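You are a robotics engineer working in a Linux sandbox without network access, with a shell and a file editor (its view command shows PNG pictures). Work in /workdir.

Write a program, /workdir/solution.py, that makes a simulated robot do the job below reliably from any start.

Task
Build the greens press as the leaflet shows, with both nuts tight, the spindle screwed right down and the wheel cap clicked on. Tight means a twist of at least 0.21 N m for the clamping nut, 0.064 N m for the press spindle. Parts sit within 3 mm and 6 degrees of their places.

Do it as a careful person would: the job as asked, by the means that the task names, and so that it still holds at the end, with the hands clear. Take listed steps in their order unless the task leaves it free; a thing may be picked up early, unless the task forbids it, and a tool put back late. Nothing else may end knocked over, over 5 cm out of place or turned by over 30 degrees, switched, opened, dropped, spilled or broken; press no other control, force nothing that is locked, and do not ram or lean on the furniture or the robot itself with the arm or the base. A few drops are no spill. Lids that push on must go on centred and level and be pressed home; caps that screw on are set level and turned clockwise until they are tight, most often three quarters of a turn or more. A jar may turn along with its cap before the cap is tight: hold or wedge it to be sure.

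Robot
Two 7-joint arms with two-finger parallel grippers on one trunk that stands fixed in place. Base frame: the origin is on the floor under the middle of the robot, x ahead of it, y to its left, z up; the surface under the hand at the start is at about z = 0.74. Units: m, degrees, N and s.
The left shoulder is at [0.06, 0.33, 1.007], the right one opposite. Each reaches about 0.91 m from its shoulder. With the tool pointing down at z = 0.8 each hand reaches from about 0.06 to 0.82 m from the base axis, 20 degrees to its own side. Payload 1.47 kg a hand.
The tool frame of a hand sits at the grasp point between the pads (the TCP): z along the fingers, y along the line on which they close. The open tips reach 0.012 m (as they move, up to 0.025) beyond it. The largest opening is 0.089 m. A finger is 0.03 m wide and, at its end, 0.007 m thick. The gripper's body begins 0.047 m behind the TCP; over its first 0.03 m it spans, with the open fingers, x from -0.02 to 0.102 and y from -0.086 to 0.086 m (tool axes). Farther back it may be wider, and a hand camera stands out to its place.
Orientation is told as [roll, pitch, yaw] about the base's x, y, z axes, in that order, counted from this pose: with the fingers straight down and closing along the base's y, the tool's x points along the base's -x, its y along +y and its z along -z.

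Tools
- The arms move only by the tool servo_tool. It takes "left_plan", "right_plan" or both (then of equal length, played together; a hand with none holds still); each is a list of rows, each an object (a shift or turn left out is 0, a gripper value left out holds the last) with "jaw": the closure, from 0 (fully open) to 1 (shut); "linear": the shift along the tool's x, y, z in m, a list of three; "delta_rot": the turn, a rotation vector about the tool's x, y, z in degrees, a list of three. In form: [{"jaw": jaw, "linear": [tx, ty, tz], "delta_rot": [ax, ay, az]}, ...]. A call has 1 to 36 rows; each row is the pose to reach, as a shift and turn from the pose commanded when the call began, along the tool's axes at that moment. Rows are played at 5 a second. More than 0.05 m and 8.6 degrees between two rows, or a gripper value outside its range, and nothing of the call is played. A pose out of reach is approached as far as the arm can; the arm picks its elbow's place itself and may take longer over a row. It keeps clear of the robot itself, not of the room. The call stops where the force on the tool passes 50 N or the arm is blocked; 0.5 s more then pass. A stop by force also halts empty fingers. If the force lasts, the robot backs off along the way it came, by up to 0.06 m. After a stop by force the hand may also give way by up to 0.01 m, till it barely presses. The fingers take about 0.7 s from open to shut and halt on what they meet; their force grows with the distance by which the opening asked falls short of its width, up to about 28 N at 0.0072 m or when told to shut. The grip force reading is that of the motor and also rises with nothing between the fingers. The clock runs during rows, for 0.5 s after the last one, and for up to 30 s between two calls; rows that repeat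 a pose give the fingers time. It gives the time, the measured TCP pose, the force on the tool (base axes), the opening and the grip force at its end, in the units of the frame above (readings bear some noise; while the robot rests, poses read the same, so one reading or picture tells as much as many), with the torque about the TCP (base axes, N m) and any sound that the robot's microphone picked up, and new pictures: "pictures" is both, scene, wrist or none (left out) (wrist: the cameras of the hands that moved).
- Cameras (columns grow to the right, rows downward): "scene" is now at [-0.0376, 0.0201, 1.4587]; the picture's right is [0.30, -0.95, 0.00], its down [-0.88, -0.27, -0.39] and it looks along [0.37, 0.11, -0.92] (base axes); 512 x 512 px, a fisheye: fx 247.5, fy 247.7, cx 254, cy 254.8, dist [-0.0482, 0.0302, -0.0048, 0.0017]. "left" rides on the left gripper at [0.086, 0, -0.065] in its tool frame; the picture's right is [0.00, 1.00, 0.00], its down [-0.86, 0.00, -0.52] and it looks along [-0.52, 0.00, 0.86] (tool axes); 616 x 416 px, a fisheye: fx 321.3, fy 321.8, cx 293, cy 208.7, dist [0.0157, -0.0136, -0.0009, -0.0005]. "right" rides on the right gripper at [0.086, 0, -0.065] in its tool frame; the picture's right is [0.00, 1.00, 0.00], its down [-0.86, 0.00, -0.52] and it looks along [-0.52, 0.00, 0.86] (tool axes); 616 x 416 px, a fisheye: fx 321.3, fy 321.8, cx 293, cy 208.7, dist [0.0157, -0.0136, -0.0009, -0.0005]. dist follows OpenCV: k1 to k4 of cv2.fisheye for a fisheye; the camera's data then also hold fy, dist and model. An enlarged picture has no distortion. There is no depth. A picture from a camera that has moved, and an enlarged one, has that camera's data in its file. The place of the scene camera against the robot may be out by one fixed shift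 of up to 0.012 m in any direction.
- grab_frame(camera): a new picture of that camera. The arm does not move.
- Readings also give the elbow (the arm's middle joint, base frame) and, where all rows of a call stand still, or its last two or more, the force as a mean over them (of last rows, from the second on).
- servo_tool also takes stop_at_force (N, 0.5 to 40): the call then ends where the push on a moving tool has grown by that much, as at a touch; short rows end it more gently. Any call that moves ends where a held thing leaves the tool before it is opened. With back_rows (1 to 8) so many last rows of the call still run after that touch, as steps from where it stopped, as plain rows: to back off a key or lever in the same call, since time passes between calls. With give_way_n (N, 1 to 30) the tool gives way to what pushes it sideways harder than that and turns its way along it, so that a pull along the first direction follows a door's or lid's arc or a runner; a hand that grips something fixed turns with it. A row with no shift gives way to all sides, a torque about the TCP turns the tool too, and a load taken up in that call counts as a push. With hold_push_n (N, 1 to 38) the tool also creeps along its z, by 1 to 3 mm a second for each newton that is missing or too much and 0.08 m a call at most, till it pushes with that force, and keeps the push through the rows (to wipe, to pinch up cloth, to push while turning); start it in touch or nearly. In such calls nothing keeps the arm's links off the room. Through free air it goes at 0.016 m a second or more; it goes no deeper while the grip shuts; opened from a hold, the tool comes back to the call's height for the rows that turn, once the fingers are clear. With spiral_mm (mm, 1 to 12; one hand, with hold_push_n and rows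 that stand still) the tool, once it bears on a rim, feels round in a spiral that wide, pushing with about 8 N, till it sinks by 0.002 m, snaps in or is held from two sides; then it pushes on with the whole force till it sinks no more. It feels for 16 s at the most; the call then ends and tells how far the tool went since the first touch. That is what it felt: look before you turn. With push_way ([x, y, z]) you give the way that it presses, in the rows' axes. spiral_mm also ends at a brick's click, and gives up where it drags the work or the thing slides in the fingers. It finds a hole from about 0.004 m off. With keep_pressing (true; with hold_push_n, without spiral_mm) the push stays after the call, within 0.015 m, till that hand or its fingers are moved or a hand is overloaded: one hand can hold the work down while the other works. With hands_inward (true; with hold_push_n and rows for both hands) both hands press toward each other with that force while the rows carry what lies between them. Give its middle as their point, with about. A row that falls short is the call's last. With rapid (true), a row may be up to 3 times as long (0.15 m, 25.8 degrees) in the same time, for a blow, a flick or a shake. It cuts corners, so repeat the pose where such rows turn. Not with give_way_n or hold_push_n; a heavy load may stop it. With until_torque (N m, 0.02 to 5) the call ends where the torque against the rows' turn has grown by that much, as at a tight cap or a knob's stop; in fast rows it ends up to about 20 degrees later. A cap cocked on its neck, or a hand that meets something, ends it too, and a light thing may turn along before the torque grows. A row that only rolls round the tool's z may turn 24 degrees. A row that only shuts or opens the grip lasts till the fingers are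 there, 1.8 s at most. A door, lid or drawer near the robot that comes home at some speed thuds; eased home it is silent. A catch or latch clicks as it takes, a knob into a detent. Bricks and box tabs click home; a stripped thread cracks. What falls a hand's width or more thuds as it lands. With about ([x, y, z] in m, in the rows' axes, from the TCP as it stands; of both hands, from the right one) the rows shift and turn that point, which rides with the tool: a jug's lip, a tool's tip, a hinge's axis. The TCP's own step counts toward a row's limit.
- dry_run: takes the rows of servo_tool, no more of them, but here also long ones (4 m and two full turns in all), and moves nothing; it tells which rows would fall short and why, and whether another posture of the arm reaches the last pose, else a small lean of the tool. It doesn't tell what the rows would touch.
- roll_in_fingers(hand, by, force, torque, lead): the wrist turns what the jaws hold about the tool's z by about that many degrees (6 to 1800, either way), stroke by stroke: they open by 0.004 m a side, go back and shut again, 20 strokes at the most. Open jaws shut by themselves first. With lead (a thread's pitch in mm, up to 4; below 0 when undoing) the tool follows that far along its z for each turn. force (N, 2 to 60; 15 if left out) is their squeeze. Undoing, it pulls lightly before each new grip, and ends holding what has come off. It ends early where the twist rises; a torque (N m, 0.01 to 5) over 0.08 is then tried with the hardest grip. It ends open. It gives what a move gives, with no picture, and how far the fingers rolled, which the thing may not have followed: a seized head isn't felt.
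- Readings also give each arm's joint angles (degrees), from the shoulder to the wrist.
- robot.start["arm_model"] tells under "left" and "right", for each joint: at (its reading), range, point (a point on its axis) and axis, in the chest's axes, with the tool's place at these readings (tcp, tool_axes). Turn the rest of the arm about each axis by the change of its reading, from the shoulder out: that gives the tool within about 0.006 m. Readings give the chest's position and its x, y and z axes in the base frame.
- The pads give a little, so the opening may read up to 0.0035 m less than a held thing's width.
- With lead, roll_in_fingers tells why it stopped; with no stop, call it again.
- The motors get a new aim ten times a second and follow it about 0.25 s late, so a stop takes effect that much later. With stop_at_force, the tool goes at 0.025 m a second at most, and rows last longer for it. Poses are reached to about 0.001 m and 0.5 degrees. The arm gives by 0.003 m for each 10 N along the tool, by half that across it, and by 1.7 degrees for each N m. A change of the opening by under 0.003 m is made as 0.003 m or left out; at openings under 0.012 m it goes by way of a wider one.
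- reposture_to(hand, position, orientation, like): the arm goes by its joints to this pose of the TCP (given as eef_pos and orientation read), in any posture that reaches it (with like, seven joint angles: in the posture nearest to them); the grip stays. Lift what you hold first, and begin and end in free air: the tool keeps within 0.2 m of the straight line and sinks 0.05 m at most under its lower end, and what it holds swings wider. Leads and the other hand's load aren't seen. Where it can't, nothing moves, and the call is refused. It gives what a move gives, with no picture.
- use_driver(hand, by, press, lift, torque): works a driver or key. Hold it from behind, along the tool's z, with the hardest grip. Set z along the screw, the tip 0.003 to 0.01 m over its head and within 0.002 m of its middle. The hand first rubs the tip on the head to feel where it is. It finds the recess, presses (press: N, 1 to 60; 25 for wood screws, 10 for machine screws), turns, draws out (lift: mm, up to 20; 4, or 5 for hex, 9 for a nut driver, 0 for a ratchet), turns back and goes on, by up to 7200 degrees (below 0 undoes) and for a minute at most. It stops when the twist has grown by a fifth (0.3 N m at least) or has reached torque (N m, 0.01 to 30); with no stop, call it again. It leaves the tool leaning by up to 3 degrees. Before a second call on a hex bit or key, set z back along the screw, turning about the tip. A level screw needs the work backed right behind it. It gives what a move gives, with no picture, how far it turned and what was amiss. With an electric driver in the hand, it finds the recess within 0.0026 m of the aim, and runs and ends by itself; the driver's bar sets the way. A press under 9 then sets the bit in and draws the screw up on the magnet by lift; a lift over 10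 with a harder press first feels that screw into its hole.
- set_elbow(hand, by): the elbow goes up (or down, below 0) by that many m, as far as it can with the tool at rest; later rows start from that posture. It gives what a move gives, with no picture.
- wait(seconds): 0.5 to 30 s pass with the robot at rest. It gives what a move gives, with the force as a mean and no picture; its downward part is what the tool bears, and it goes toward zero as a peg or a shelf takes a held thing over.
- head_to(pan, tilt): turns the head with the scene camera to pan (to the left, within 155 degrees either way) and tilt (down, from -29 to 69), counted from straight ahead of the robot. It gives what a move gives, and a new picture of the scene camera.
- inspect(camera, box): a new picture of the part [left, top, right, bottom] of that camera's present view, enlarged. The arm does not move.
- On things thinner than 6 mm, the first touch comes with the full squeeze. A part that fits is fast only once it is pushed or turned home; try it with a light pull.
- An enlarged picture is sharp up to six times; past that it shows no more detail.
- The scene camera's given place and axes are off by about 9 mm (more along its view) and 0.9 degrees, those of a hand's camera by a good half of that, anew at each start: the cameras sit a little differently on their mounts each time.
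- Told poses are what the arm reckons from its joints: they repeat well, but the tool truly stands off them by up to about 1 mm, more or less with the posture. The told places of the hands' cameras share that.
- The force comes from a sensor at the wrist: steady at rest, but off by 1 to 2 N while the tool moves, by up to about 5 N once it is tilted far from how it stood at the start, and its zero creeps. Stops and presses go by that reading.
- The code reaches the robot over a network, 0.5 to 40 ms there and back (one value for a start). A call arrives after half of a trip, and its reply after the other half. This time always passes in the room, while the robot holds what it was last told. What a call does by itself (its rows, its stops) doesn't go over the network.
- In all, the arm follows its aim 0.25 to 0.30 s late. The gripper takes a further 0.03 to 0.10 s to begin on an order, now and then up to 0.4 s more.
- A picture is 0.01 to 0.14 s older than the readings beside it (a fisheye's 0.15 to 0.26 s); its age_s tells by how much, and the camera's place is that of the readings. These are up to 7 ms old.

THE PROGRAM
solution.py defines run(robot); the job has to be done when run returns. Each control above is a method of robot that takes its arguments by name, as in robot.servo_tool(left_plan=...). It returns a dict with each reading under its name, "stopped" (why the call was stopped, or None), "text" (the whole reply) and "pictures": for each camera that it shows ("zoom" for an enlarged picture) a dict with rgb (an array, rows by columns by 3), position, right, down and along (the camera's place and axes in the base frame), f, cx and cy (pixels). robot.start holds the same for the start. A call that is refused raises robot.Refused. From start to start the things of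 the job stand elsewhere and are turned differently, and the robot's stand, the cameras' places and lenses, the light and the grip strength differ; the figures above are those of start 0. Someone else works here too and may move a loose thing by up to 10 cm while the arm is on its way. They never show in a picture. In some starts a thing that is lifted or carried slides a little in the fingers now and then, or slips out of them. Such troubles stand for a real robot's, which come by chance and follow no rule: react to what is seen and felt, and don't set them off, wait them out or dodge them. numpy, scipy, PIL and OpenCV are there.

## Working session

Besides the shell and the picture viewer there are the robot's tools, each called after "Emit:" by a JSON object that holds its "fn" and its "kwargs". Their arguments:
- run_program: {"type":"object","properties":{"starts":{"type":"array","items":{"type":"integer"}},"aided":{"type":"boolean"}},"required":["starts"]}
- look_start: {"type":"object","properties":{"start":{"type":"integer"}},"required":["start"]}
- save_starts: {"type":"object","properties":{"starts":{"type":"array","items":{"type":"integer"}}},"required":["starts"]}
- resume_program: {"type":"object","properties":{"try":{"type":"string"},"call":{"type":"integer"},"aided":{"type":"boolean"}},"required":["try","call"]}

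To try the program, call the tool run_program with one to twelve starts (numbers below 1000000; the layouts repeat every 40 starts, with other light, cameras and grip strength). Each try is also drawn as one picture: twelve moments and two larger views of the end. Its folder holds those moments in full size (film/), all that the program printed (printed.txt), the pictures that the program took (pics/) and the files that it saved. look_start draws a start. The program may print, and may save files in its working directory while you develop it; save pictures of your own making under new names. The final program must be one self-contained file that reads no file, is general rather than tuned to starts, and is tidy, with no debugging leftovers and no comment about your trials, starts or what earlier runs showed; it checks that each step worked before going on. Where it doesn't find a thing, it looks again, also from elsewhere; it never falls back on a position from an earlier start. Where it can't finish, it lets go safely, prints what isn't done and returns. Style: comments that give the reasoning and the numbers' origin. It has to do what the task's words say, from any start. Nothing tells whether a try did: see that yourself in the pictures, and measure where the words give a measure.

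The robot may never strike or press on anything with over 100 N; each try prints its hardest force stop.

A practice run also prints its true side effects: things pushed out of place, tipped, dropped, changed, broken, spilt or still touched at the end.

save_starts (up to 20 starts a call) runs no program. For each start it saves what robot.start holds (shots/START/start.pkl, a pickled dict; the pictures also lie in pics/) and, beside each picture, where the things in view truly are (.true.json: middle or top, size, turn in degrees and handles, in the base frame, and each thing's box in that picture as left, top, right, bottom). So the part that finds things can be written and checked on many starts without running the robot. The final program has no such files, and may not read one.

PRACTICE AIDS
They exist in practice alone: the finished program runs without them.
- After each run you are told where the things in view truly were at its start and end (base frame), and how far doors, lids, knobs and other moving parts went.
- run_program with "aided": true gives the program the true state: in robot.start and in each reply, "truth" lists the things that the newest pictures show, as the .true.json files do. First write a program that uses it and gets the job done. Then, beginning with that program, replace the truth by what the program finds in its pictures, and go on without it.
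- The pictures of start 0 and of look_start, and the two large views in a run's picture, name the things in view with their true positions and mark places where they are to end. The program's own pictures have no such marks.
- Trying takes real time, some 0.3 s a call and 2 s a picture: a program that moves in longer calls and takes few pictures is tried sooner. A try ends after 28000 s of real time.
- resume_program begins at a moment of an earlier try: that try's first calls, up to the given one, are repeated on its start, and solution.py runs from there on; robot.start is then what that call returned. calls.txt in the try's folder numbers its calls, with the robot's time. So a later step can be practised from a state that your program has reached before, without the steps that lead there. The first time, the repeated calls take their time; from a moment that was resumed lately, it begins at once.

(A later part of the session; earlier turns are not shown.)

```bash
cd /workdir; cat src/p1_geom.py src/p2_shapes.py
```

```text
from itertools import product

import cv2
import numpy as np
from scipy.ndimage import maximum_filter1d
from scipy.optimize import least_squares
from scipy.spatial.transform import Rotation

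MM = 0.001
TABLE = 0.74        # height of the table top, from the robot's description


# --------------------------------------------------------------------------
# Poses are 4 x 4 matrices in the base frame; angles are in degrees.
# --------------------------------------------------------------------------

def frame(position=(0, 0, 0), axes=np.eye(3)):
    pose = np.eye(4)
    pose[:3, :3], pose[:3, 3] = axes, position
    return pose


def turn(order, *angles):
    """Turns about the moving axes named in `order`, as a pose."""
    angles = angles if len(angles) > 1 else angles[0]
    return frame(axes=Rotation.from_euler(order, angles, degrees=True).as_matrix())


def shift(x=0.0, y=0.0, z=0.0):
    return frame((x, y, z))


def standing(x, y, z=TABLE, yaw=0.0):
    return shift(x, y, z) @ turn("Z", yaw)


def small(step):
    """The pose made of a shift (step[:3]) and a rotation vector (step[3:])."""
    return frame(step[:3], Rotation.from_rotvec(step[3:], degrees=True).as_matrix())


def as_step(pose):
    return np.r_[pose[:3, 3], Rotation.from_matrix(pose[:3, :3]).as_rotvec(degrees=True)]


def inverse(pose):
    return frame(-pose[:3, :3].T @ pose[:3, 3], pose[:3, :3].T)


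def carry(pose, points):
    return np.asarray(points, float) @ pose[:3, :3].T + pose[:3, 3]


def bearing(vector):
    return float(np.degrees(np.arctan2(vector[1], vector[0])))


def heading(angle):
    return np.array([np.cos(np.radians(angle)), np.sin(np.radians(angle)), 0.0])


def wrap(angle, period=360.0):
    return (angle + period / 2) % period - period / 2


def lean(pose):
    """How far the z axis of a pose is from upright."""
    return float(np.degrees(np.arccos(np.clip(pose[2, 2], -1, 1))))


def apart(a, b):
    """Distance between two poses, seen from above."""
    return float(np.linalg.norm(a[:2, 3] - b[:2, 3]))


# --------------------------------------------------------------------------
# Shapes. The same models serve to find a part in a picture and to keep the
# hand clear of it.
# --------------------------------------------------------------------------

class Solid:
    """A section swept along z. All sizes are given in mm.

    The section is a point (which gives round things), a box with the half
    sides `box`, or a six-lobed star. `profile` lists (z, growth): the section
    grows outward by that much at that height, which also makes chamfers.
    A solid that isn't `drawn` is only an obstacle; it may `slant` along x."""

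    def __init__(self, profile, box=None, lobes=0.0, at=(0, 0), hole=False, drawn=True, slant=0.0):
        self.z, self.grow = np.array(profile, float).T * MM
        self.box = None if box is None else np.array(box) * MM
        self.lobes, self.at = lobes * MM, np.array(at) * MM
        self.hole, self.drawn, self.slant = hole, drawn, slant

    def distance(self, points):
        """Roughly the distance of points from the surface; negative inside."""
        z = points[..., 2]
        x, y = points[..., 0] - self.at[0] - self.slant * z, points[..., 1] - self.at[1]
        if self.box is not None:
            side = np.maximum(np.abs(x) - self.box[0], np.abs(y) - self.box[1])
        else:
            side = np.hypot(x, y)
            if self.lobes:
                side = side - self.lobes * np.cos(6 * np.arctan2(y, x))
        side = np.maximum(side - np.interp(z, self.z, self.grow), self.z[0] - z)
        return side if self.hole else np.maximum(side, z - self.z[-1])      # holes are open above

    def scatter(self):
        """Random points in and about the solid, one in 8 cubic mm."""
        half = self.grow.max() + (np.full(2, self.lobes) if self.box is None else self.box)
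        low, high = np.r_[self.at - half, self.z[0]], np.r_[self.at + half, self.z[-1]]
        return np.random.default_rng(0).uniform(low, high, (int(np.prod(high - low) / 8e-9), 3))

    def curves(self, eye, spacing):
        """Its edges and its outline as seen from `eye`, as lines of points."""
        def line(a, b):
            return np.linspace(a, b, max(3, int(np.linalg.norm(np.subtract(b, a)) / spacing)))

        centre = np.r_[self.at, 0.0]
        signs = np.array([(1, 1), (-1, 1), (-1, -1), (1, -1), (1, 1)])
        rings = list(zip(self.z, self.grow))
        for z, grow in rings:
            if self.box is not None:
                corners = np.c_[signs * (self.box + grow), np.full(5, z)] + centre
                yield from (line(a, b) for a, b in zip(corners, corners[1:]))
            elif grow > 0:
                angle = np.linspace(0, 2 * np.pi, max(16, int(2 * np.pi * grow / spacing)))
                r = grow + self.lobes * np.cos(6 * angle)
                yield np.c_[r * np.cos(angle), r * np.sin(angle), np.full(len(r), z)] + centre
        to_eye = (eye - centre)[:2]
        for (z0, r0), (z1, r1) in zip(rings, rings[1:]):
            if z1 - z0 < 3 * MM or self.lobes or self.hole:
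                continue
            if self.box is not None:
                for sign in signs[:4]:
                    yield line(np.r_[sign * (self.box + r0), z0],
                               np.r_[sign * (self.box + r1), z1]) + centre
            elif np.linalg.norm(to_eye) > max(r0, r1):
                opening = np.degrees(np.arccos(r0 / np.linalg.norm(to_eye)))
                for sign in (-1, 1):
                    way = heading(bearing(to_eye) + sign * opening)
                    yield line(way * r0 + (0, 0, z0), way * r1 + (0, 0, z1)) + centre


class Shape:
    """A thing made of solids, with its origin in the middle of its underside.

    period: the turn about z after which it is the same again; 0 if it is round.
    rests: the poses, counted from the table top, in which it may be found.
    pinches: the places where it may be gripped."""

    def __init__(self, name, colour, period, solids, rests=(np.eye(4),), pinches=()):
        self.name, self.colour, self.period = name, colour, period
        self.solids, self.rests, self.pinches = solids, rests, pinches
        full = [s for s in solids if not s.hole]
        self.height = max(s.z[-1] for s in full)
        self.radius = max(np.linalg.norm(np.abs(s.at) + s.box + s.grow.max()) if s.box is not None
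                          else np.linalg.norm(s.at) + s.grow.max() + s.lobes for s in full)
        # Points inside it: they stand for its bulk, and a picture shows its colour there.
        cloud = np.vstack([s.scatter() for s in full if s.drawn])
        self.body = np.random.default_rng(0).permutation(cloud[self.distance(cloud) < 0])[:300]

    def distance(self, points):
        result = np.inf
        for solid in self.solids:       # a hole cuts the solids listed before it
            own = solid.distance(points)
            result = np.maximum(result, -own) if solid.hole else np.minimum(result, own)
        return result

    def hides(self, points, eye):
        """Which points (in the shape's frame) the shape hides from the eye."""
        rays = eye - points
        length = np.linalg.norm(rays, axis=1, keepdims=True)
        rays = rays / length
        # Only the stretch of each ray within the shape's bounding ball is walked.
        middle, ball = (0, 0, self.height / 2), np.hypot(self.radius, self.height / 2)
        nearest = np.sum((middle - points) * rays, axis=1, keepdims=True)
        half = np.sqrt(np.maximum(0, ball ** 2 + nearest ** 2 - np.sum(
            (middle - points) ** 2, axis=1, keepdims=True)))
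        first, last = np.clip(nearest - half, 0, length), np.clip(nearest + half, 0, length)
        hidden = (last > first)[:, 0]
        if hidden.any():
            steps = (first + (last - first) * np.linspace(0.06, 1, 50) ** 2)[hidden]
            walked = points[hidden, None] + rays[hidden, None] * steps[..., None]
            hidden[hidden] = (self.distance(walked) < -0.08 * MM).any(axis=1)
        return hidden

    def edges(self, eye, spacing):
        """Points on the edges that the eye sees, and the edges' directions."""
        curves = [c for s in self.solids if s.drawn for c in s.curves(eye, spacing)]
        points = np.vstack([(c[1:] + c[:-1]) / 2 for c in curves])
        ways = np.vstack([np.diff(c, axis=0) for c in curves])
        keep = (np.abs(self.distance(points)) < 0.3 * MM) & ~self.hides(points, eye)
        return points[keep], ways[keep] / np.linalg.norm(ways[keep], axis=1, keepdims=True)


def barrel(radius, z0, z1, chamfer=0.0, **more):
    """A cylinder whose upper edge is chamfered."""
    top = [(z1 - chamfer, radius), (z1, radius - chamfer)] if chamfer else [(z1, radius)]
    return Solid([(z0, radius)] + top, **more)


def brick(length, width, z0, z1, **more):
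    return Solid([(z0, 0), (z1, 0)], box=(length / 2, width / 2), **more)


def bore(radius, z0, z1, chamfer=0.0, **more):
    """A round hole. It overshoots a little so that it leaves no skin."""
    return barrel(radius, z0 - 0.1, z1 + 0.1, -chamfer, hole=True, **more)


def slot(side, z0, z1):
    return brick(side, side, z0 - 0.1, z1 + 0.1, hole=True)


class Pinch:
    """A grip across `width` on the line through (x, y), closing along y. All in mm.

    The tips stay above the height `low`, and the part lies `bite` deep between
    the pads. The grip can be repeated every `every` degrees round the part.
    With `end_on`, the fingers close along the part's axis, at that height."""

    def __init__(self, width, low, bite, x=0, y=0, every=15, end_on=None):
        self.width, self.low, self.bite, self.at = width * MM, low * MM, bite * MM, (x * MM, y * MM)
        self.spins, self.end_on = range(0, 360, every), end_on is not None
        self.base = shift(z=end_on * MM) @ turn("X", 90) if self.end_on else np.eye(4)


def lying(height, tip=90.0, middle=0.0):
    """A part tipped over by `tip` degrees; the point `middle` mm up its axis is `height` mm high."""
    return shift(z=height * MM) @ turn("Y", tip) @ shift(z=-middle * MM)


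# The sizes (mm) were measured in enlarged pictures of the parts.
ROD_X = 105
STAND = Shape("press stand", "metal", 180, [
    brick(260, 170, 0, 10),
    *[Solid([(10, 5), (160, 5), (161, 4), (180, 4), (181, 3)], at=(x, 0)) for x in (-ROD_X, ROD_X)],
    *[Solid([(10, 5), (12, 5), (20, 0.5)], at=(x, y))
      for x in (-57.8, 57.8) for y in (-57.8, 57.8)]])
# A flat pad bridges a curved wall, so these 3 mm walls grip like 4.6 mm ones.
DISH = Shape("drip dish", "white", 0, [barrel(75, 0, 28), bore(72, 4, 28)],
             pinches=[Pinch(4.6, 7, 10, y=y) for y in (-72.7, 72.7)])
CUP = Shape("strainer cup", "metal", 0, [barrel(68, 0, 60), bore(65, 4, 60)],
            pinches=[Pinch(4.8, 30, 12, y=y) for y in (-65.6, 65.6)])
TRIVET = Shape("cross trivet", "black", 90, [brick(137.6, 11.5, 0, 11.8), brick(11.5, 137.6, 0, 11.8)],
               pinches=[Pinch(12, 1.5, 5, x=x, every=90) for x in (-26, 26)])
PLATE = Shape("press plate", "white", 0, [barrel(62, 0, 6.3), barrel(12, 6.3, 74.6)],
              pinches=[Pinch(24, 46, 12)])
SLEEVE = Shape("long sleeve", "black", 0, [barrel(11, 0, 110, 0.6), bore(5.4, 0, 110, 0.9)],
               rests=[shift(z=8 * MM)], pinches=[Pinch(22, 76, 12)])
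BEAM = Shape("cross beam", "green", 180, [
    brick(250, 39.9, 0.3, 11.9), slot(25.2, 0.3, 11.9),
    *[bore(5.85, 0.3, 11.9, at=(x, 0)) for x in (-ROD_X, ROD_X)]],
             pinches=[Pinch(40, 1.5, 5, x=x, every=180) for x in (0, -50, 50)])
SPACER = Shape("short spacer", "white", 0, [barrel(11, 0, 16), bore(6, 0, 16)],
               pinches=[Pinch(22, 2, 7)])
BUSH = Shape("square bush", "brass", 90, [brick(24, 24, 0, 10), brick(36, 36, 10, 26), bore(7, 0, 26)],
             pinches=[Pinch(36, 12, 7, every=90)])
WASHER = Shape("thick washer", "brass", 0, [barrel(13, 0, 8.2, 0.5), bore(4.7, 0, 8.2, 0.5)],
               pinches=[Pinch(26, 1.5, 3)])
NUT = Shape("clamping nut", "red", 60,
            [barrel(9, 0, 5), barrel(15.6, 5, 17, 0.8, lobes=1.25), bore(4.3, 0, 17)],
            pinches=[Pinch(29.6, 3, 7, every=60)])
# How the spindle's square is turned matters only once the wheel has to go on it.
SHAFT = [barrel(6.9, 0, 52), barrel(15.5, 52, 67, 0.8), barrel(4, 85, 94, 1)]
SPINDLE = Shape("press spindle", "metal", 0, SHAFT + [barrel(7, 67, 85, drawn=False)],
                rests=[lying(15.7, 80, 52), np.eye(4)],
                pinches=[Pinch(31.5, 54, 9), Pinch(31.5, 44, 11), Pinch(31.5, 44, 6),
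                         Pinch(15, 9.5, 4, end_on=59.5)])
SQUARED_SPINDLE = Shape("press spindle", "metal", 90, SHAFT + [brick(11.8, 11.8, 67, 85)])
WHEEL = Shape("hand wheel", "red", 90,
              [barrel(50, 0.9, 10.6), bore(39, 0, 10.6), brick(80, 7.8, 2, 8.9), brick(7.8, 80, 2, 8.9),
               barrel(15, 0.9, 18), slot(13.1, 0, 18)],
              pinches=[Pinch(24, 11, 3, every=90)])     # in line with the spokes the hub grips as 24 mm
CAP = Shape("wheel cap", "black", 0, [Solid([(0, 12), (12.4, 12), (15, 0)])],
            pinches=[Pinch(24, 2.5, 4.5)])
BLOCK = Shape("spindle block", "wood", 90, [brick(56, 56, 0, 40), bore(7.9, 4, 40)])
# The part of the rack that one sleeve stands on.
PEG = Shape("rack peg", "wood", 0, [barrel(32, 0, 8), barrel(4, 8, 48)])
# An A3 page that leans back by 30 degrees, away from the robot. Of its base only the front is seen.
LEAFLET = Shape("leaflet", "metal", 180,
                [brick(40, 420, 0, 3), brick(192, 418, 0, 3, at=(77, 0), drawn=False),
                 brick(60, 418, 3, 260, at=(11, 0), drawn=False, slant=0.577)],
                rests=[turn("Z", -90)])


class Thing:
    def __init__(self, shape, pose):
        self.shape, self.pose = shape, pose

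    def middle(self):
        return carry(self.pose, (0, 0, self.shape.height / 2))

    def points(self):
        return carry(self.pose, self.shape.body)

    def hides(self, points, eye):
        back = inverse(self.pose)
        return self.shape.hides(carry(back, points), carry(back, eye))

    def likely_turns(self, most):
        """The turns about the vertical that are worth trying in a search."""
        upright_and_round = self.shape.period == 0 and abs(self.pose[2, 2]) > 0.99
        return (0,) if upright_and_round else np.linspace(-most, most, 1 + 2 * int(np.ceil(most / 4)))

    def overlaps(self, other, share=0.1):
        """Whether the other one takes up this share of its room."""
        inside = other.shape.distance(carry(inverse(other.pose) @ self.pose, self.shape.body))
        return (inside < 0.5 * MM).mean() > share


def clearance(balls, things):
    """The smallest gap between balls (x, y, z, radius) and the table or these things."""
    gap = (balls[:, 2] - balls[:, 3]).min() - TABLE
    for thing in things:
        bound = np.hypot(thing.shape.radius, thing.shape.height / 2)
        near = balls[np.linalg.norm(balls[:, :3] - thing.middle(), axis=1) - balls[:, 3] < bound + gap]
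        if len(near):
            gap = min(gap, (thing.shape.distance(carry(inverse(thing.pose), near[:, :3])) - near[:, 3]).min())
    return gap


def hand_balls(opening):
    """Balls (x, y, z, radius) that fill the hand, in the tool's frame; sizes from pictures of it.

    The fingers are true to size. The rest is some 5 mm stouter than it is."""
    face, tip = opening / 2 / MM, tip_length(opening) / MM
    finger = ([(x, face + 3.5, tip - 3.5, 3.5) for x in (-11.5, -5.7, 0, 5.7, 11.5)]
              + [(x, face + 6.5, tip - z, 6.5) for x in (-8.5, 0, 8.5) for z in (13, 22, 31, 40)]
              + [(x, face + y, tip - z, 9) for x in (-9, 9)
                 for y, z in ((9, 50), (18, 52), (28, 58), (37, 66), (32, 78))]
              + [(0, 32, -72, 25), (0, 24, -100, 35), (0, 14, -140, 45)])
    rest = [(0, 0, -72, 25), (0, 0, -185, 48), (0, 0, -240, 58), (0, 50, -160, 28), (-42, 0, -85, 22),
            (-42, 0, -108, 22), (94, 0, -78, 29), (65, 0, -100, 22), (40, 0, -120, 22)]
    return np.vstack([finger, np.multiply(finger, (1, -1, 1, 1)), rest]) * MM


def tip_length(opening):
    """How far the fingertips reach beyond the TCP; they swing on 55 mm links."""
    return float(np.sqrt(0.055 ** 2 - (opening / 2 - 0.009) ** 2) - 0.0305)


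def carry_balls(pose, balls):
    return np.c_[carry(pose, balls[:, :3]), balls[:, 3]]
```

```bash
cd /workdir; cat src/p3_vision.py src/p4_find.py
```

```text
# --------------------------------------------------------------------------
# Pictures, and fitting shapes to the edges in them
# --------------------------------------------------------------------------

# Bounds on (warmth, greenness, lightness): log ratios of the colour channels, counted from
# those of the blue table, which takes out the camera's colour cast and exposure.
COLOURS = {"table": ((-0.2, -0.07, -9), (0.13, 0.07, 9)),
           "white": ((0.22, -0.08, -0.15), (0.55, 0.08, 9)),
           "black": ((0.13, -0.08, -9), (0.55, 0.08, -0.3)),
           "metal": ((0.13, -0.08, -9), (0.55, 0.08, 9)),
           "green": ((-0.2, 0.12, -9), (0.4, 9, 9)),
           "red": ((0.55, -9, -9), (9, -0.17, 9)),
           "brass": ((0.5, 0.07, -9), (9, 9, 9)),
           "wood": ((0.58, -0.1, -9), (1.25, 0.1, 9))}


class View:
    """A picture with its camera. `hand` holds the balls of the hand that is in it."""

    def __init__(self, picture, fix=np.eye(4), hand=()):
        axes = np.array([picture["right"], picture["down"], picture["along"]], float).T
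        self.told = frame(picture["position"], Rotation.from_matrix(axes).as_matrix())
        self.focal = np.array([picture["f"], picture.get("fy", picture["f"])])
        self.centre = np.array([picture["cx"], picture["cy"]])
        self.fisheye = picture.get("dist")
        self.rgb = np.asarray(picture["rgb"])
        # On a log scale an edge between two dark faces counts like one between bright ones.
        self.tone = cv2.GaussianBlur(np.log(self.rgb.astype(np.float32) + 30), (0, 0), 0.8)
        self.hidden_by = []     # things that may stand in the way
        self.hand, self.colours = hand, {}
        self.correct(fix)

    def correct(self, fix):
        """Go from the camera's told pose to its true one, and blank out the fingers."""
        self.pose = self.told @ fix
        self.open = np.zeros(self.rgb.shape[:2], np.uint8)
        self.open[3:-3, 3:-3] = 1
        for *centre, radius in self.hand:
            local = carry(inverse(self.pose), centre)
            if local[2] > 0.5 * np.linalg.norm(local) > radius:
                ring = local + (radius + MM) * np.array([heading(a) for a in range(0, 360, 30)])
                cv2.fillConvexPoly(self.open, self.lens(ring).astype(np.int32), 0)

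    def coloured(self, name):
        """A map that is 1 where the picture has this colour."""
        if not self.colours:
            red, green, blue = cv2.split(np.log(
                cv2.GaussianBlur(self.rgb.astype(np.float32), (0, 0), 0.7) + 12))
            hue = np.dstack([red - blue, green - (red + blue) / 2, (red + green + blue) / 3])
            # The table is the bluest large thing in sight.
            table = hue[..., 0] < np.percentile(hue[..., 0], 8) + 0.08
            hue -= np.median(hue[table], axis=0)
            self.colours = {key: np.all((hue > low) & (hue < high), axis=2).astype(np.uint8)
                            for key, (low, high) in COLOURS.items()}
        return self.colours[name]

    def bend(self, angle):
        return 1 + sum(k * angle ** (2 * i + 2) for i, k in enumerate(self.fisheye))

    def lens(self, local):
        """Pixels of points given in the camera's frame."""
        if self.fisheye is None:
            flat = local[..., :2] / np.maximum(local[..., 2:], 1e-6)
        else:
            off = np.linalg.norm(local[..., :2], axis=-1, keepdims=True) + 1e-12
            angle = np.arctan2(off, local[..., 2:])
            flat = local[..., :2] / off * angle * self.bend(np.minimum(angle, 1.3))
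        return flat * self.focal + self.centre

    def pixels(self, points):
        return self.lens(carry(inverse(self.pose), points))

    def on_level(self, pixels, z):
        """Where the rays through these pixels meet the height z."""
        flat = (np.asarray(pixels, float) - self.centre) / self.focal
        ahead = np.ones(flat.shape[:-1] + (1,))
        if self.fisheye is not None:
            angle = bent = np.linalg.norm(flat, axis=-1, keepdims=True) + 1e-12
            for _ in range(6):
                angle = bent / self.bend(angle)
            flat, ahead = flat / bent * np.sin(angle), np.cos(angle)
        rays = np.concatenate([flat, ahead], axis=-1) @ self.pose[:3, :3].T
        return self.pose[:3, 3] + rays * (z - self.pose[2, 3]) / np.minimum(rays[..., 2:], -1e-3)

    def read(self, image, pixels):
        """Whether a map is set at these pixels; outside the picture it is not."""
        if not pixels.size:
            return np.zeros(pixels.shape[:-1], bool)
        grid = pixels.reshape(len(pixels) if pixels.ndim > 1 else 1, -1, 2).astype(np.float32)
        return cv2.remap(image, grid, None, cv2.INTER_NEAREST).reshape(pixels.shape[:-1]) > 0

    def shows(self, pixels):
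        return self.read(self.open, pixels)

    def scale(self, point):
        """Pixels per metre at this point."""
        return self.focal[0] / np.linalg.norm(point - self.pose[:3, 3])

    def edges(self, shape, pose):
        """The edge points of a shape (in its frame) that this picture should show."""
        eye = self.pose[:3, 3]
        spacing = np.clip(shape.radius / 18, 0.8 * MM, 4 * MM)
        points, ways = shape.edges(carry(inverse(pose), eye), spacing)
        keep = self.shows(self.pixels(carry(pose, points)))
        for other in self.hidden_by:
            keep[keep] = ~other.hides(carry(pose, points[keep]), eye)
        return points[keep], ways[keep]

    def outline(self, local_pose, points, ways):
        """Pixels and unit normals of edge points, for a pose in the camera's frame."""
        pixels = self.lens(carry(local_pose, points))
        along = self.lens(carry(local_pose, points + ways * 0.1 * MM)) - pixels
        along /= np.linalg.norm(along, axis=1, keepdims=True) + 1e-12
        return pixels, along[:, ::-1] * (1, -1)

    def nearest_edges(self, pixels, normals, reach):
        """Offset (px) along each normal to the likeliest edge, and how clear that edge is."""
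        offsets = np.arange(-int(reach) - 3, int(reach) + 4)
        profile = 0
        for aside in (-1.5, 0, 1.5):        # three lines side by side average the grain away
            start = pixels + aside * normals[:, ::-1] * (1, -1)
            grid = (start[:, None] + offsets[:, None] * normals[:, None]).astype(np.float32)
            profile = profile + cv2.remap(self.tone, grid, None, cv2.INTER_LINEAR,
                                          borderMode=cv2.BORDER_REPLICATE) / 3
        slope = np.linalg.norm(profile[:, 2:] - profile[:, :-2], axis=2) / 2
        before, here, after = slope[:, :-2], slope[:, 1:-1], slope[:, 2:]
        peak = (here >= before) & (here > after) & (here > 0.012)
        where = offsets[2:-2] + 0.5 * (after - before) / np.maximum(2 * here - before - after, 1e-6)
        clear = peak * here ** 2 / (here ** 2 + 0.035 ** 2)
        best = np.argmax(clear * np.exp(-2 * (where * peak / reach) ** 2), axis=1)
        rows = np.arange(len(pixels))
        return (where * peak)[rows, best], clear[rows, best]

    def edge_field(self, blur):
        """Edge direction at each pixel as a doubled angle, weighted by clearness and spread."""
        gx = cv2.Sobel(self.tone, -1, 1, 0, scale=1 / 8)
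        gy = cv2.Sobel(self.tone, -1, 0, 1, scale=1 / 8)
        xx, yy, xy = (gx * gx).sum(2), (gy * gy).sum(2), (gx * gy).sum(2)
        field = np.dstack([xx - yy, 2 * xy]) / (xx + yy + 0.05 ** 2)[..., None]
        return cv2.GaussianBlur(field, (0, 0), blur)


def search(views, shape, guess, span, yaws=(0,)):
    """The best pose on a grid of level shifts (up to `span`) and turns about the vertical."""
    step = max(span / 10, 0.5 * MM)
    line = np.arange(-span, span + step / 2, step)
    shifts = np.stack(np.meshgrid(line, line, [0.0]), axis=-1).reshape(-1, 3)
    poses = [frame(guess[:3, 3], (turn("Z", yaw) @ guess)[:3, :3]) for yaw in yaws]
    scores = np.zeros((len(poses), len(shifts))) - 1e-3 * np.linalg.norm(shifts, axis=1)
    for view in views:
        field = view.edge_field(max(1.0, 0.7 * step * view.scale(guess[:3, 3])))
        for score, pose in zip(scores, poses):
            points, ways = view.edges(shape, pose)
            if len(points) >= 10:
                _, normals = view.outline(inverse(view.pose) @ pose, points, ways)
                doubled = np.c_[normals[:, 0] ** 2 - normals[:, 1] ** 2, 2 * normals.prod(axis=1)]
                grid = view.pixels(carry(pose, points) + shifts[:, None]).astype(np.float32)
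                score += (cv2.remap(field, grid, None, cv2.INTER_LINEAR) * doubled).sum(2).mean(1)
    best_pose, best_shift = np.unravel_index(scores.argmax(), scores.shape)
    return shift(*shifts[best_shift]) @ poses[best_pose]


def adjust(sightings, sigma, reach):
    """Robust least squares on the distances between model edges and picture edges.

    A sighting is (view, shape, place); place(x) gives the shape's pose in that
    camera's frame for the unknowns x, which are expected within `sigma` of 0.
    Edges are first sought within `reach` (m), then ever closer.
    Returns x and the share of the model's edges that the pictures confirm."""
    sigma = np.asarray(sigma, float)
    free, x = np.flatnonzero(sigma), np.zeros(len(sigma))
    support = 0.0
    for stage in np.geomspace(reach, 0.4 * MM, 4):
        samples = [view.edges(shape, view.pose @ place(x)) for view, shape, place in sightings]
        for _ in range(3):
            rows, misses, hits = [np.diag(1 / sigma[free])], [-x[free] / sigma[free]], []
            for (view, _, place), (points, ways) in zip(sightings, samples):
                if len(points) < 10:
                    continue
                pose = place(x)
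                scale = view.focal[0] / np.linalg.norm(carry(pose, points.mean(0)))
                window = max(2.0, stage * scale)
                pixels, normals = view.outline(pose, points, ways)
                offset, clear = view.nearest_edges(pixels, normals, window)
                hits.append((clear > 0.2) & (np.abs(offset) < max(1.2, 0.35 * MM * scale)))
                # Errors along an edge go together: a picture counts as 16 points, each good
                # to a third of the window.
                weight = (np.sqrt(clear * 16 / len(points)) * 3 / window) / (1 + (2 * offset / window) ** 2)
                slopes = []
                for i in free:
                    step = np.eye(len(x))[i] * sigma[i] * 1e-3
                    moved = view.lens(carry(place(x + step), points)) - pixels
                    slopes.append((moved * normals).sum(1) / step[i])
                rows.append(np.array(slopes).T * weight[:, None])
                misses.append(offset * weight)
            x[free] += np.linalg.lstsq(np.vstack(rows), np.concatenate(misses), rcond=None)[0]
            support = float(np.concatenate(hits).mean()) if hits else 0.0
    return x, support


def fit(views, shape, guess, sigma, reach=2 * MM, pivot=None):
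    """Refine a pose. `sigma` tells how far it may shift along and turn about the axes of `pivot`."""
    if pivot is None:
        pivot = frame(carry(guess, (0, 0, shape.height / 2)))

    def moved(x):
        return pivot @ small(x) @ inverse(pivot) @ guess

    x, support = adjust([(v, shape, lambda x, v=v: inverse(v.pose) @ moved(x)) for v in views],
                        sigma, reach)
    return moved(x), support


def edge_turn(views, shape, pose):
    """By how much the straight, level edges of a square thing are turned against this pose.

    On a small square the edges' directions tell that far better than their places do."""
    turns = []
    for view in views:
        points, ways = view.edges(shape, pose)
        points = carry(pose, points[np.abs(ways[:, :2]).max(axis=1) > 0.9999])
        pixels = view.pixels(points)
        field = view.edge_field(0.4 * MM * view.scale(points.mean(0)))
        across, up = cv2.remap(field, pixels[None].astype(np.float32), None, cv2.INTER_LINEAR)[0].T
        normal = np.arctan2(up, across) / 2
        along = view.on_level(pixels + np.c_[-np.sin(normal), np.cos(normal)], points[:, 2:]) - points
        turns += [wrap(bearing(way) - bearing(pose[:3, 0]), 90) for way in along[np.hypot(across, up) > 0.15]]
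    return float(np.median([angle for angle in turns if abs(angle) < 15] or [0]))


def calibrate(views, thing, span):
    """The correction of a hand camera's pose, from views of one thing lying on the table.

    Seen from several sides, the thing seems to stand in several places; the
    correction is the one that makes them agree. It is sought within `span`.
    Also returns the thing's pose and whether the views bear the result out."""
    shape, seen, supports = thing.shape, [], []
    for view in views:
        # Most of the error lies along the view, where it changes the apparent size.
        guesses = [search([view], shape, shift(z=dz) @ thing.pose, 2.5 * span, thing.likely_turns(3))
                   for dz in np.linspace(-span, span, 5)]
        pose, support = max((fit([view], shape, guess, [0.005] * 3 + [0.5, 0.5, 3]) for guess in guesses),
                            key=lambda result: result[1])
        seen.append(inverse(view.pose) @ pose)
        supports.append(support)

    # The camera's correction, about 5 mm and half a degree by the robot's description,
    # then the thing's shift and turn on the table.
    sigma = np.array([0.006, 0.006, 0.01, 0.5, 0.5, 0.5, 0.02, 0.02, 0, 0, 0, 3])

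    def misses(x):      # in units of what one picture and the arm's own reckoning are good to
        return np.array([as_step(inverse(view.pose @ small(x[:6]) @ local) @ thing.pose @ small(x[6:]))
                         for view, local in zip(views, seen)]) / [0.0004, 0.0004, 0.0004, 1, 1, 0.2]

    x = sigma * least_squares(lambda u: np.r_[misses(u * sigma).ravel(), u], np.zeros(12), loss="soft_l1").x
    agreed = min(supports) > 0.6 and np.abs(misses(x)).max() < 5
    return small(x[:6]), thing.pose @ small(x[6:]), agreed

# --------------------------------------------------------------------------
# Finding things anywhere on the table: first by colour, then by their edges
# --------------------------------------------------------------------------

class Survey:
    """Views of the table, laid over a grid of cells and layers above it."""

    CELL, LAYER = 2.5 * MM, 8 * MM
    AREA = ((0.1, 1.05), (-0.55, 0.95))     # a little more than the hands reach, in x and y

    def __init__(self, views):
        self.views, self.layers, self.maps = views, {}, {}
        self.grid = np.stack(np.meshgrid(*[np.arange(*span, self.CELL) for span in self.AREA],
                                         indexing="ij"), axis=-1)
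        # The table top is the convex hull of the larger patches of its colour.
        blue = sum(view.read(view.coloured("table"), pixels) * weight - 0.5 * weight
                   for view, (pixels, weight) in zip(views, self.layer(0))) > 0
        blue = cv2.morphologyEx(blue.astype(np.uint8), cv2.MORPH_OPEN, np.ones((9, 9)))
        self.table = np.zeros_like(blue)
        if blue.any():
            cv2.fillConvexPoly(self.table, cv2.convexHull(cv2.findNonZero(blue)), 1)
        # How far each cell is from the table's edge; negative outside.
        self.inland = self.CELL * (cv2.distanceTransform(self.table, cv2.DIST_L2, 3)
                                   - cv2.distanceTransform(1 - self.table, cv2.DIST_L2, 3))

    def layer(self, number):
        """For each view, the pixels of a layer's cells and how much they count."""
        if number not in self.layers:
            points = np.insert(self.grid, 2, TABLE + (number + 0.5) * self.LAYER, axis=2)
            self.layers[number] = []
            for view in self.views:
                pixels, rays = view.pixels(points).astype(np.float32), view.pose[:3, 3] - points
                # Steep views count most, since little is hidden from them.
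                steep = (rays[..., 2] / np.linalg.norm(rays, axis=2)).astype(np.float32) ** 6
                self.layers[number].append((pixels, steep * (steep > 0.02) * view.shows(pixels)))
        return self.layers[number]

    def evidence(self, colour, number):
        """Two maps: that a cell is filled with this colour, and that it is free of it.

        One view that sees the table or a wooden holder through a cell proves it free.
        Beyond the table's edge the grey floor tells little either way."""
        if (colour, number) not in self.maps:
            filled, total, free = 0, 1e-3, 0
            for view, (pixels, weight) in zip(self.views, self.layer(number)):
                own = view.read(view.coloured(colour), pixels)
                ground = view.read(view.coloured("table") | view.coloured("wood"), pixels)
                filled, total = filled + own * weight, total + weight
                free = np.maximum(free, (weight > 0) * ~own * np.float32(0.4 + 0.6 * ground))
            self.maps[colour, number] = (filled / total * np.float32(0.7 + 0.3 * self.table),
                                         np.where(self.table, free, np.float32(0.8)))
        return self.maps[colour, number]

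    def average(self, colour, kind, points):
        """The mean evidence at these points, with their origin put on each cell in turn."""
        return sum(np.roll(self.evidence(colour, int(max(0, z) / self.LAYER))[kind],
                           (-round(x / self.CELL), -round(y / self.CELL)), axis=(0, 1))
                   for x, y, z in points) / len(points)

    def room(self, things):
        """A map of how far each cell is from these things, up to 0.1 m."""
        room = np.full(self.table.shape, 0.1)
        for thing in things:
            near = np.abs(self.grid - thing.middle()[:2]).max(axis=2) < thing.shape.radius + 0.1
            floor = np.insert(self.grid[near], 2, TABLE + 2 * MM, axis=1)
            room[near] = np.minimum(room[near], thing.shape.distance(carry(inverse(thing.pose), floor)))
        return room

    def matches(self, shape, rest, allowed, count):
        """The allowed places where the shape's colour fills it and the table shows round it."""
        bulk = carry(rest, shape.body)
        # The border: points a little outside the shape, as seen from above.
        ways = np.random.default_rng(0).uniform(0, 360, len(bulk))
        border = bulk + (5 * MM + shape.radius / 8) * np.array([heading(way) for way in ways])
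        plumb = border[:, None] * (1, 1, 0) + np.linspace((0, 0, MM), (0, 0, bulk[:, 2].max()), 30)
        gaps = shape.distance(carry(inverse(rest), plumb)).min(axis=1)
        border = border[gaps > 0.6 * gaps.max()][:32]

        span = max(1, shape.period) if lean(rest) % 180 < 1 else 360
        size = np.linalg.norm(bulk[:, :2], axis=1).max()
        yaws = np.arange(0, span, np.clip(0.5 / size, 5, 20))
        # Squaring the border's share tells a whole thing from the rim of a larger one.
        scores = np.array([self.average(shape.colour, 0, carry(turn("Z", yaw), bulk[:32])) * allowed
                           * self.average(shape.colour, 1, carry(turn("Z", yaw), border)) ** 2 for yaw in yaws])
        for _ in range(count):
            k, i, j = np.unravel_index(scores.argmax(), scores.shape)
            if scores[k, i, j] < 0.2:
                break
            yield scores[k, i, j], Thing(shape, standing(*self.grid[i, j], TABLE, yaws[k]) @ rest)
            near = np.linalg.norm(self.grid - self.grid[i, j], axis=2) < max(0.02, size / 2)
            scores[(np.abs(wrap(yaws - yaws[k], span)) < 95)[:, None, None] & near] = 0

    def within(self, points, distance):
        """A map of the cells this close to any of these points."""
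        return np.any([np.linalg.norm(self.grid - point[:2], axis=2) < distance for point in points], axis=0)

    def detect(self, shape, known, area):
        """Likely things of this shape in an area, besides the known ones, as (score, thing); best first."""
        # Only the wooden block shares its place with another thing. Parts may overhang the table.
        allowed = (area & (self.room([other for other in known if other.shape is not BLOCK]) > 0)
                   & (self.inland > -0.01))
        # The floor and the wall beside the table are grey and white, which makes for false leads.
        leads = [lead for rest in shape.rests
                 for lead in self.matches(shape, rest, allowed, 14 if shape.radius < 0.02 else 5)]
        if shape is SPINDLE:
            leads += [(0.9, Thing(shape, other.pose)) for other in known if other.shape is BLOCK]
        results = []
        for colour, thing in leads:
            body = thing.points()
            views = sorted(self.views, key=lambda v: v.scale(thing.middle())
                           * v.shows(v.pixels(body)).mean())[-2:]
            for view in views:
                view.hidden_by = known
            span = 6 * MM + max(shape.radius, shape.height * np.sin(np.radians(lean(thing.pose)))) / 8
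            thing.pose, support = fit(
                views, shape, search(views, shape, thing.pose, span, thing.likely_turns(8)),
                [0.005, 0.005, 0, 0, 0, 4], span / 3)
            # What is mostly hidden behind the leaflet may match by chance.
            hidden = sum(other.hides(body, views[-1].pose[:3, 3]).mean()
                         for other in known if other.shape is LEAFLET)
            results.append((colour * support * (1 - hidden), thing))
        found = []
        for score, thing in sorted(results, key=lambda result: -result[0]):
            if not any(thing.overlaps(other) for other in known + [other for _, other in found]):
                found.append((score, thing))
        return found
```

```bash
cd /workdir; cat src/p5_arm.py src/p6_plan.py
```

```text
# --------------------------------------------------------------------------
# The arms
# --------------------------------------------------------------------------

OPEN = 0.089            # the largest opening
FLIP = turn("X", 180)   # from upright axes to those of a tool that points down
UPPER_ARM, FOREARM = 0.298, 0.351       # from the arm model
REACH = 0.92            # from a shoulder to the fingertips
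LONGEST = 0.642         # shoulder to wrist: their sum, less a reserve
MARGIN = 0.02           # kept from everything on the way; the arm cuts corners by half of that
CRUISE = TABLE + 0.16   # an empty hand goes above any loose part, in case one has been moved


class Trouble(Exception):
    """A step went wrong; it may be tried again."""


def hand_pose(position, camera_way, tilt=0.0, roll=0.0):
    """A tool pose, told by the bearing from the fingers to the hand camera.

    A positive tilt swings the fingers toward that bearing, which lifts the camera."""
    return shift(*position) @ turn("ZYX", camera_way, -tilt, roll) @ FLIP


class Arm:
    def __init__(self, robot, side):
        self.robot, self.side = robot, side
        self.sign = 1 if side == "left" else -1
        self.shoulder = np.array([0.06, 0.33 * self.sign, 1.007])
        self.heard = []                         # the sounds that came with its moves
        self.read(robot.start)
        self.lens = View(robot.start["pictures"][side])
        self.mount = inverse(self.pose) @ self.lens.told
        self.fix = np.eye(4)                    # from the told camera pose to the true one
        self.load, self.grip = None, None       # the thing held, and its pose in the tool's frame
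        self.held_width = 0.0                   # the opening when it was gripped
        self.grip_support = 0.0                 # how well a picture then matched that pose

    def read(self, reply):
        """Take in the readings of a reply. Returns why the arm stopped early, if it did."""
        roll, pitch, yaw = reply[self.side + "_orientation"]
        self.pose = (shift(*reply[self.side + "_eef_pos"]) @ turn("ZYX", yaw, pitch, roll)
                     @ turn("Y", 180))
        self.width = reply[self.side + "_width"]
        self.force = np.array(reply[self.side + "_contact_force"])
        self.joints = np.array(reply[self.side + "_joint angles"])
        self.reply = reply
        self.heard += [line for line in reply["text"].splitlines() if line.startswith("heard")]
        return reply["stopped"]

    # ---- reach

    def wrist(self, pose):
        """The wrist's centre: 247 mm behind the TCP and 76 mm inward (from the arm model)."""
        along = pose[:3, 2]
        flange = pose[:3, 3] - 0.247 * along
        inward = -heading(self.outward(flange))
        inward -= along * np.dot(inward, along)
        return flange + 0.076 * inward / (np.linalg.norm(inward) + 1e-9)

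    def outward(self, point):
        return bearing(np.asarray(point) - self.shoulder)

    def stretch(self, pose):
        return float(np.linalg.norm(self.wrist(pose) - self.shoulder))

    def in_reach(self, pose):
        """The pose, with the fingers swung outward by a few degrees if the arm is too short otherwise."""
        axis = heading(self.outward(pose[:3, 3]) - 90)
        leaned = (frame(pose[:3, 3], (small(np.r_[0, 0, 0, axis * angle]) @ pose)[:3, :3]) for angle in range(10))
        return next((pose for pose in leaned if self.stretch(pose) < LONGEST), pose)

    def strain(self, pose):
        """How awkward a pose is, from about 0 (easy) to 3; infinite if it is out of reach."""
        span = self.wrist(pose) - self.shoulder
        stretch = np.linalg.norm(span)
        if not 0.2 < stretch < LONGEST:
            return np.inf
        # With the elbow up, the forearm's axis dips under the line from shoulder to wrist.
        dip = np.arccos((stretch ** 2 + FOREARM ** 2 - UPPER_ARM ** 2) / (2 * stretch * FOREARM)) + 0.22
        slope = np.arcsin(span[2] / stretch) - dip
        level = heading(bearing(span)) @ pose[:3, :3]
        forearm = level * np.cos(slope) + pose[2, :3] * np.sin(slope)
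        # The last two joints. The wrist may also bend backward, past straight.
        bend = np.degrees(np.arccos(np.clip(forearm[2], -1, 1)))
        twist = abs(bearing(forearm * np.sign(np.dot(forearm[:2], level[:2]))))
        if twist > 150:         # the joint ends at 175 degrees, and the elbow may stand aside
            return np.inf
        return (twist / 150) ** 2 + max(0, stretch - 0.59) / 0.04 + max(0, 20 - bend) / 40

    def cost(self, pose):
        """The strain, plus a penalty for a hand that doesn't point down."""
        _, tilt, roll = np.abs(self.angles(pose))
        return np.inf if max(tilt, roll) > 75 else self.strain(pose) + tilt / 70 + roll / 30

    def bulk(self):
        """The hand as it is now, in the terms that `balls` takes."""
        return (self.width,) if self.load is None else (self.width, self.load.shape, self.grip)

    def balls(self, pose, opening, shape=None, grip=None):
        """Balls that fill the hand, the forearm and the load, in the base frame."""
        wrist = self.wrist(pose)
        parts = [carry_balls(pose, hand_balls(opening)),
                 [(*wrist + (self.shoulder - wrist) * share, 0.06) for share in (0, 0.15, 0.3, 0.45)]]
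        if shape is not None:
            parts.append(np.c_[carry(pose @ grip, shape.body), np.zeros(len(shape.body))])
        return np.vstack(parts)

    # ---- paths

    def angles(self, pose):
        """Camera bearing, tilt and roll. The last joint is at mid range with the
        camera pointing outward, so the bearing is counted from there."""
        axes, middle = pose @ FLIP, self.outward(pose[:3, 3])
        tilt, roll = np.degrees([np.arcsin(np.clip(axes[2, 0], -1, 1)), np.arctan2(axes[2, 1], axes[2, 2])])
        return np.array([middle + wrap(bearing(axes[:3, 0]) - middle), tilt, roll])

    def line(self, start, end, step=0.03):
        """Rows from one pose to another; a row may be 50 mm and 8.6 degrees long."""
        a, b = self.angles(start), self.angles(end)
        count = int(max(1, np.ceil(np.linalg.norm(end[:3, 3] - start[:3, 3]) / step),
                        np.ceil(np.abs(b - a).sum() / 7)))
        return [hand_pose(start[:3, 3] + (end[:3, 3] - start[:3, 3]) * i / count,
                          *(a + (b - a) * i / count)) for i in range(1, count + 1)]

    def raised(self, pose, things, margin, *hand):
        """The pose lifted until the hand (opening, load, grip) is clear of everything."""
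        balls, lift = self.balls(pose, *hand), 0.0
        while (gap := clearance(balls + (0, 0, lift, 0), things)) < margin:
            lift += max(margin - gap, 4 * MM)
        return shift(z=lift) @ pose

    def route(self, goal, things, *hand):
        """Rows that lead to the goal over whatever is in the way, or None.

        Far out the arm can neither rise nor turn much, so it may draw in first."""
        def drawn_in(pose, limit):
            excess = np.linalg.norm((pose[:3, 3] - self.shoulder)[:2]) - limit
            return shift(*-max(0, excess) * heading(self.outward(pose[:3, 3]))) @ pose

        for limit in (1.0, 0.66, 0.58, 0.5, 0.42):
            stops = [self.pose, drawn_in(self.pose, limit), drawn_in(goal, limit), goal]
            path = [self.pose] + [pose for a, b in zip(stops, stops[1:]) if not np.allclose(a, b)
                                 for pose in self.line(a, b)]
            gone = np.r_[0, np.cumsum([apart(a, b) for a, b in zip(path, path[1:])])]
            left, first, last = gone[-1] - gone, self.pose[2, 3], goal[2, 3]
            if len(hand) > 1:       # a load goes low, so that it comes to no harm if it falls
                level = np.max([first - gone, last - left, np.full(len(path), min(first, last))], axis=0)
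            else:
                level = np.maximum(np.linspace(first, last, len(path)),
                                   np.minimum(np.minimum(first + gone, last + left), CRUISE))
            path = [shift(z=z - pose[2, 3]) @ pose for z, pose in zip(level, path)]
            lifts = np.array([self.raised(pose, things, MARGIN, *hand)[2, 3] for pose in path]) - level
            # Be up one row before each obstacle, and don't dive between two of them.
            needs = maximum_filter1d(np.where(lifts > 0, level + lifts, 0), 3)
            level = np.maximum(level, np.minimum(np.maximum.accumulate(needs),
                                                 np.maximum.accumulate(needs[::-1])[::-1]))
            path = [self.pose] + [shift(z=z - pose[2, 3]) @ pose for z, pose in zip(level, path)] + [goal]
            rows = [pose for a, b in zip(path, path[1:]) if not np.allclose(a, b, atol=1e-5)
                    for pose in self.line(a, b, 0.04)]
            if all(self.stretch(pose) < LONGEST + 4 * MM for pose in rows):
                return rows + [goal]
        return None

    # ---- moving

    def play(self, poses, opening=None, **options):
        """Run through these poses. Returns why the arm stopped early, if it did.

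        Rows are counted from the measured pose, so that no error is carried along."""
        while poses:
            steps = []
            for pose in poses[:36]:     # a call takes 36 rows, and turns of under half a circle
                steps.append(as_step(inverse(self.pose) @ pose))
                if np.linalg.norm(steps[-1][3:]) > 150:
                    break
            rows = [{"linear": s[:3].tolist(), "delta_rot": s[3:].tolist()} for s in steps]
            if opening is not None:
                rows[0]["jaw"] = float(np.clip(1 - opening / OPEN, 0, 1))
            if stopped := self.read(self.robot.servo_tool(**{self.side + "_plan": rows}, **options)):
                return stopped
            last, poses = poses[len(rows) - 1], poses[len(rows):]
            miss = np.abs(as_step(inverse(last) @ self.pose))
            if poses and (miss[:3].max() > 5 * MM or miss[3:].sum() > 1.5):
                return "the arm fell short"
        return None

    def move(self, target, step=0.03, **options):
        rows = self.line(self.pose, target, step)
        return self.play(rows + rows[-1:], **options)

    def set_jaws(self, opening):
        self.play([self.pose], opening)

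    def push(self, force, **options):
        """Press straight down with this force."""
        return self.play([self.pose] * 5, hold_push_n=force, push_way=(-self.pose[2, :3]).tolist(), **options)

    def holds(self, width):
        """Whether the opening fits a part of this width; the pads give by up to 3.5 mm."""
        return max(width - 4.5 * MM, 0.5 * MM) < self.width < width + 4 * MM

    def lost_load(self):
        return self.width < self.held_width - 3 * MM

    def travel(self, goal, things, opening=None):
        """Go to a pose in free air, over whatever stands between."""
        hand = (max(self.width, opening or 0), *self.bulk()[1:])
        rows = self.route(goal, [thing for thing in things if thing is not self.load], *hand)
        if rows is None:
            raise Trouble(f"the {self.side} hand finds no way")
        stopped = self.play(rows, opening)
        if not stopped and np.linalg.norm(self.pose[:3, 3] - goal[:3, 3]) > 2 * MM:
            stopped = self.move(goal)
        if stopped or np.linalg.norm(self.pose[:3, 3] - goal[:3, 3]) > 5 * MM:
            raise Trouble(f"the {self.side} hand didn't arrive: {stopped}")
        # The elbow drifts sideways as the hand turns, and in the end a shoulder joint would run out.
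        if abs(self.joints[2]) > 40:
            self.read(self.robot.set_elbow(hand=self.side, by=0.2))

    def twisted(self):
        """Whether the shoulder has flipped over, which leaves its joints close to their ends."""
        return abs(self.joints[2]) > 80

    def untwist(self):
        """Go to the same pose with the elbow up and the shoulder's joints near their middles."""
        self.read(self.robot.reposture_to(
            hand=self.side, position=self.reply[self.side + "_eef_pos"],
            orientation=self.reply[self.side + "_orientation"], like=[0, -25, 0, 120, 0, 85, 0]))

    def unwind(self):
        """Roll the last joint to the middle of its range; a pure roll may take 24 degrees a row."""
        angle = self.joints[6] * self.sign
        count = int(abs(angle) / 20) + 1
        self.play([self.pose @ turn("Z", angle * (i + 1) / count) for i in range(count)])

    # ---- seeing

    def view(self, picture):
        return View(picture, self.fix, carry_balls(self.pose, hand_balls(self.width)))

    def settle(self):
        """A picture is a quarter of a second old, and then the arm was still up to 1 mm short."""
        self.read(self.robot.wait(seconds=0.5))

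    def picture(self):
        self.settle()
        return self.view(self.robot.grab_frame(camera=self.side)["pictures"][self.side])

    def close_up(self, points, margin):
        """A picture of these points and a margin round them, enlarged as far as they fit into it."""
        self.lens.pose = self.pose @ self.mount @ self.fix
        pixels = self.lens.pixels(points)
        size = np.array(self.lens.rgb.shape[1::-1])
        low, high = np.clip(pixels.min(0), 0, size), np.clip(pixels.max(0), 0, size)
        # A sixfold enlargement is the most that adds detail.
        half = max((high - low).max() / 2 + margin * self.lens.scale(points.mean(0)), size[0] / 12)
        if half > 0.45 * size[1]:
            return self.picture()
        middle = np.clip((low + high) / 2, half, size - half)
        box = [int(v) for v in np.r_[middle - half, middle + half]]
        self.settle()
        return self.view(self.robot.inspect(camera=self.side, box=box)["pictures"]["zoom"])


# --------------------------------------------------------------------------
# Choosing how to hold a part
# --------------------------------------------------------------------------

PAD = 15 * MM           # half the width of a finger
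SLANTS = (0, 10, 20, 30, 40, 50, -15, -30)      # of the fingers against a part that stays upright
SLANTS_TO_FIT = (0, 10, 20, 30, -15, -30)       # a steep hand is surer when it has to push
ANY_SLANT = range(-120, 121, 10)


class Grasp:
    """One way for an arm to hold a part. `hold` is the tool's pose in the part's frame."""

    def __init__(self, arm, thing, pinch, spin, slant, roomy):
        self.arm, self.thing, self.pinch, self.spin, self.roomy = arm, thing, pinch, spin, roomy
        self.opening = pinch.width + (16 if roomy else 8) * MM
        # Slanted pads reach down only with a corner, so a low part is taken near that corner.
        tool, tip = hand_pose((0, 0, 0), 0, slant), tip_length(pinch.width)
        aside = -np.clip(slant / 30, -1, 1) * max(0, PAD - 1.2 * pinch.bite) * (abs(slant) < 55)
        contact = carry(tool, (aside, 0, tip - pinch.bite))
        lowest = carry(tool, [(-PAD, 0, tip), (PAD, 0, tip)])[:, 2].min()
        self.hold = (turn("Z", spin) @ pinch.base
                     @ shift(pinch.at[0] - contact[0], pinch.at[1], pinch.low - lowest) @ tool)
        self.pose = thing.pose @ self.hold
        self.clear = None

    def cost(self):
        lopsided = abs(self.pinch.at[0]) / 0.05
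        return self.arm.cost(self.pose) + lopsided + (0 if self.roomy else 0.5)

    def fits(self, things):
        """Whether the hand has room here, open and shut, and can rise from here with the part."""
        if self.clear is None:
            wide, shut = (self.arm.balls(self.pose, width) for width in (self.opening, self.pinch.width))
            both = np.vstack([wide, shut])
            both[both[:, 3] > 20 * MM, 3] += (10 if self.roomy else 0) * MM     # all but the fingers
            self.clear = (min(clearance(wide, [self.thing]), clearance(both, things)) > 0.5 * MM
                          and np.isfinite(self.arm.strain(self.arm.raised(
                              self.pose, things, MARGIN, self.pinch.width, self.thing.shape, inverse(self.hold)))))
        return self.clear


def plan_move(part, goal, arms, things, slants):
    """The easiest pair of grasps (pick, place) that takes a part to the goal pose, or None."""
    shape, there = part.shape, Thing(part.shape, goal)
    things = [thing for thing in things if thing is not part]
    upright = lean(part.pose) < 20 and lean(goal) < 20
    pairs = []
    pinches = shape.pinches[:1] if upright and shape is SPINDLE else shape.pinches
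    for arm, pinch, roomy in product(arms, pinches, (True, False)):
        for slant in (0,) if pinch.end_on else slants if upright else ANY_SLANT:
            picks, places = ([(cost, grasp) for spin in pinch.spins if np.isfinite(
                cost := (grasp := Grasp(arm, thing, pinch, spin, slant, roomy)).cost())]
                for thing in (part, there))
            # The part's symmetry lets it be put down turned by any multiple of its period.
            period = max(1, shape.period)
            pairs += [(a + b, pick, place) for (a, pick), (b, place) in product(picks, places)
                      if (pick.spin - place.spin) % period == 0]
    pairs.sort(key=lambda pair: pair[0])
    return next(((pick, place) for _, pick, place in pairs if pick.fits(things) and place.fits(things)), None)
```

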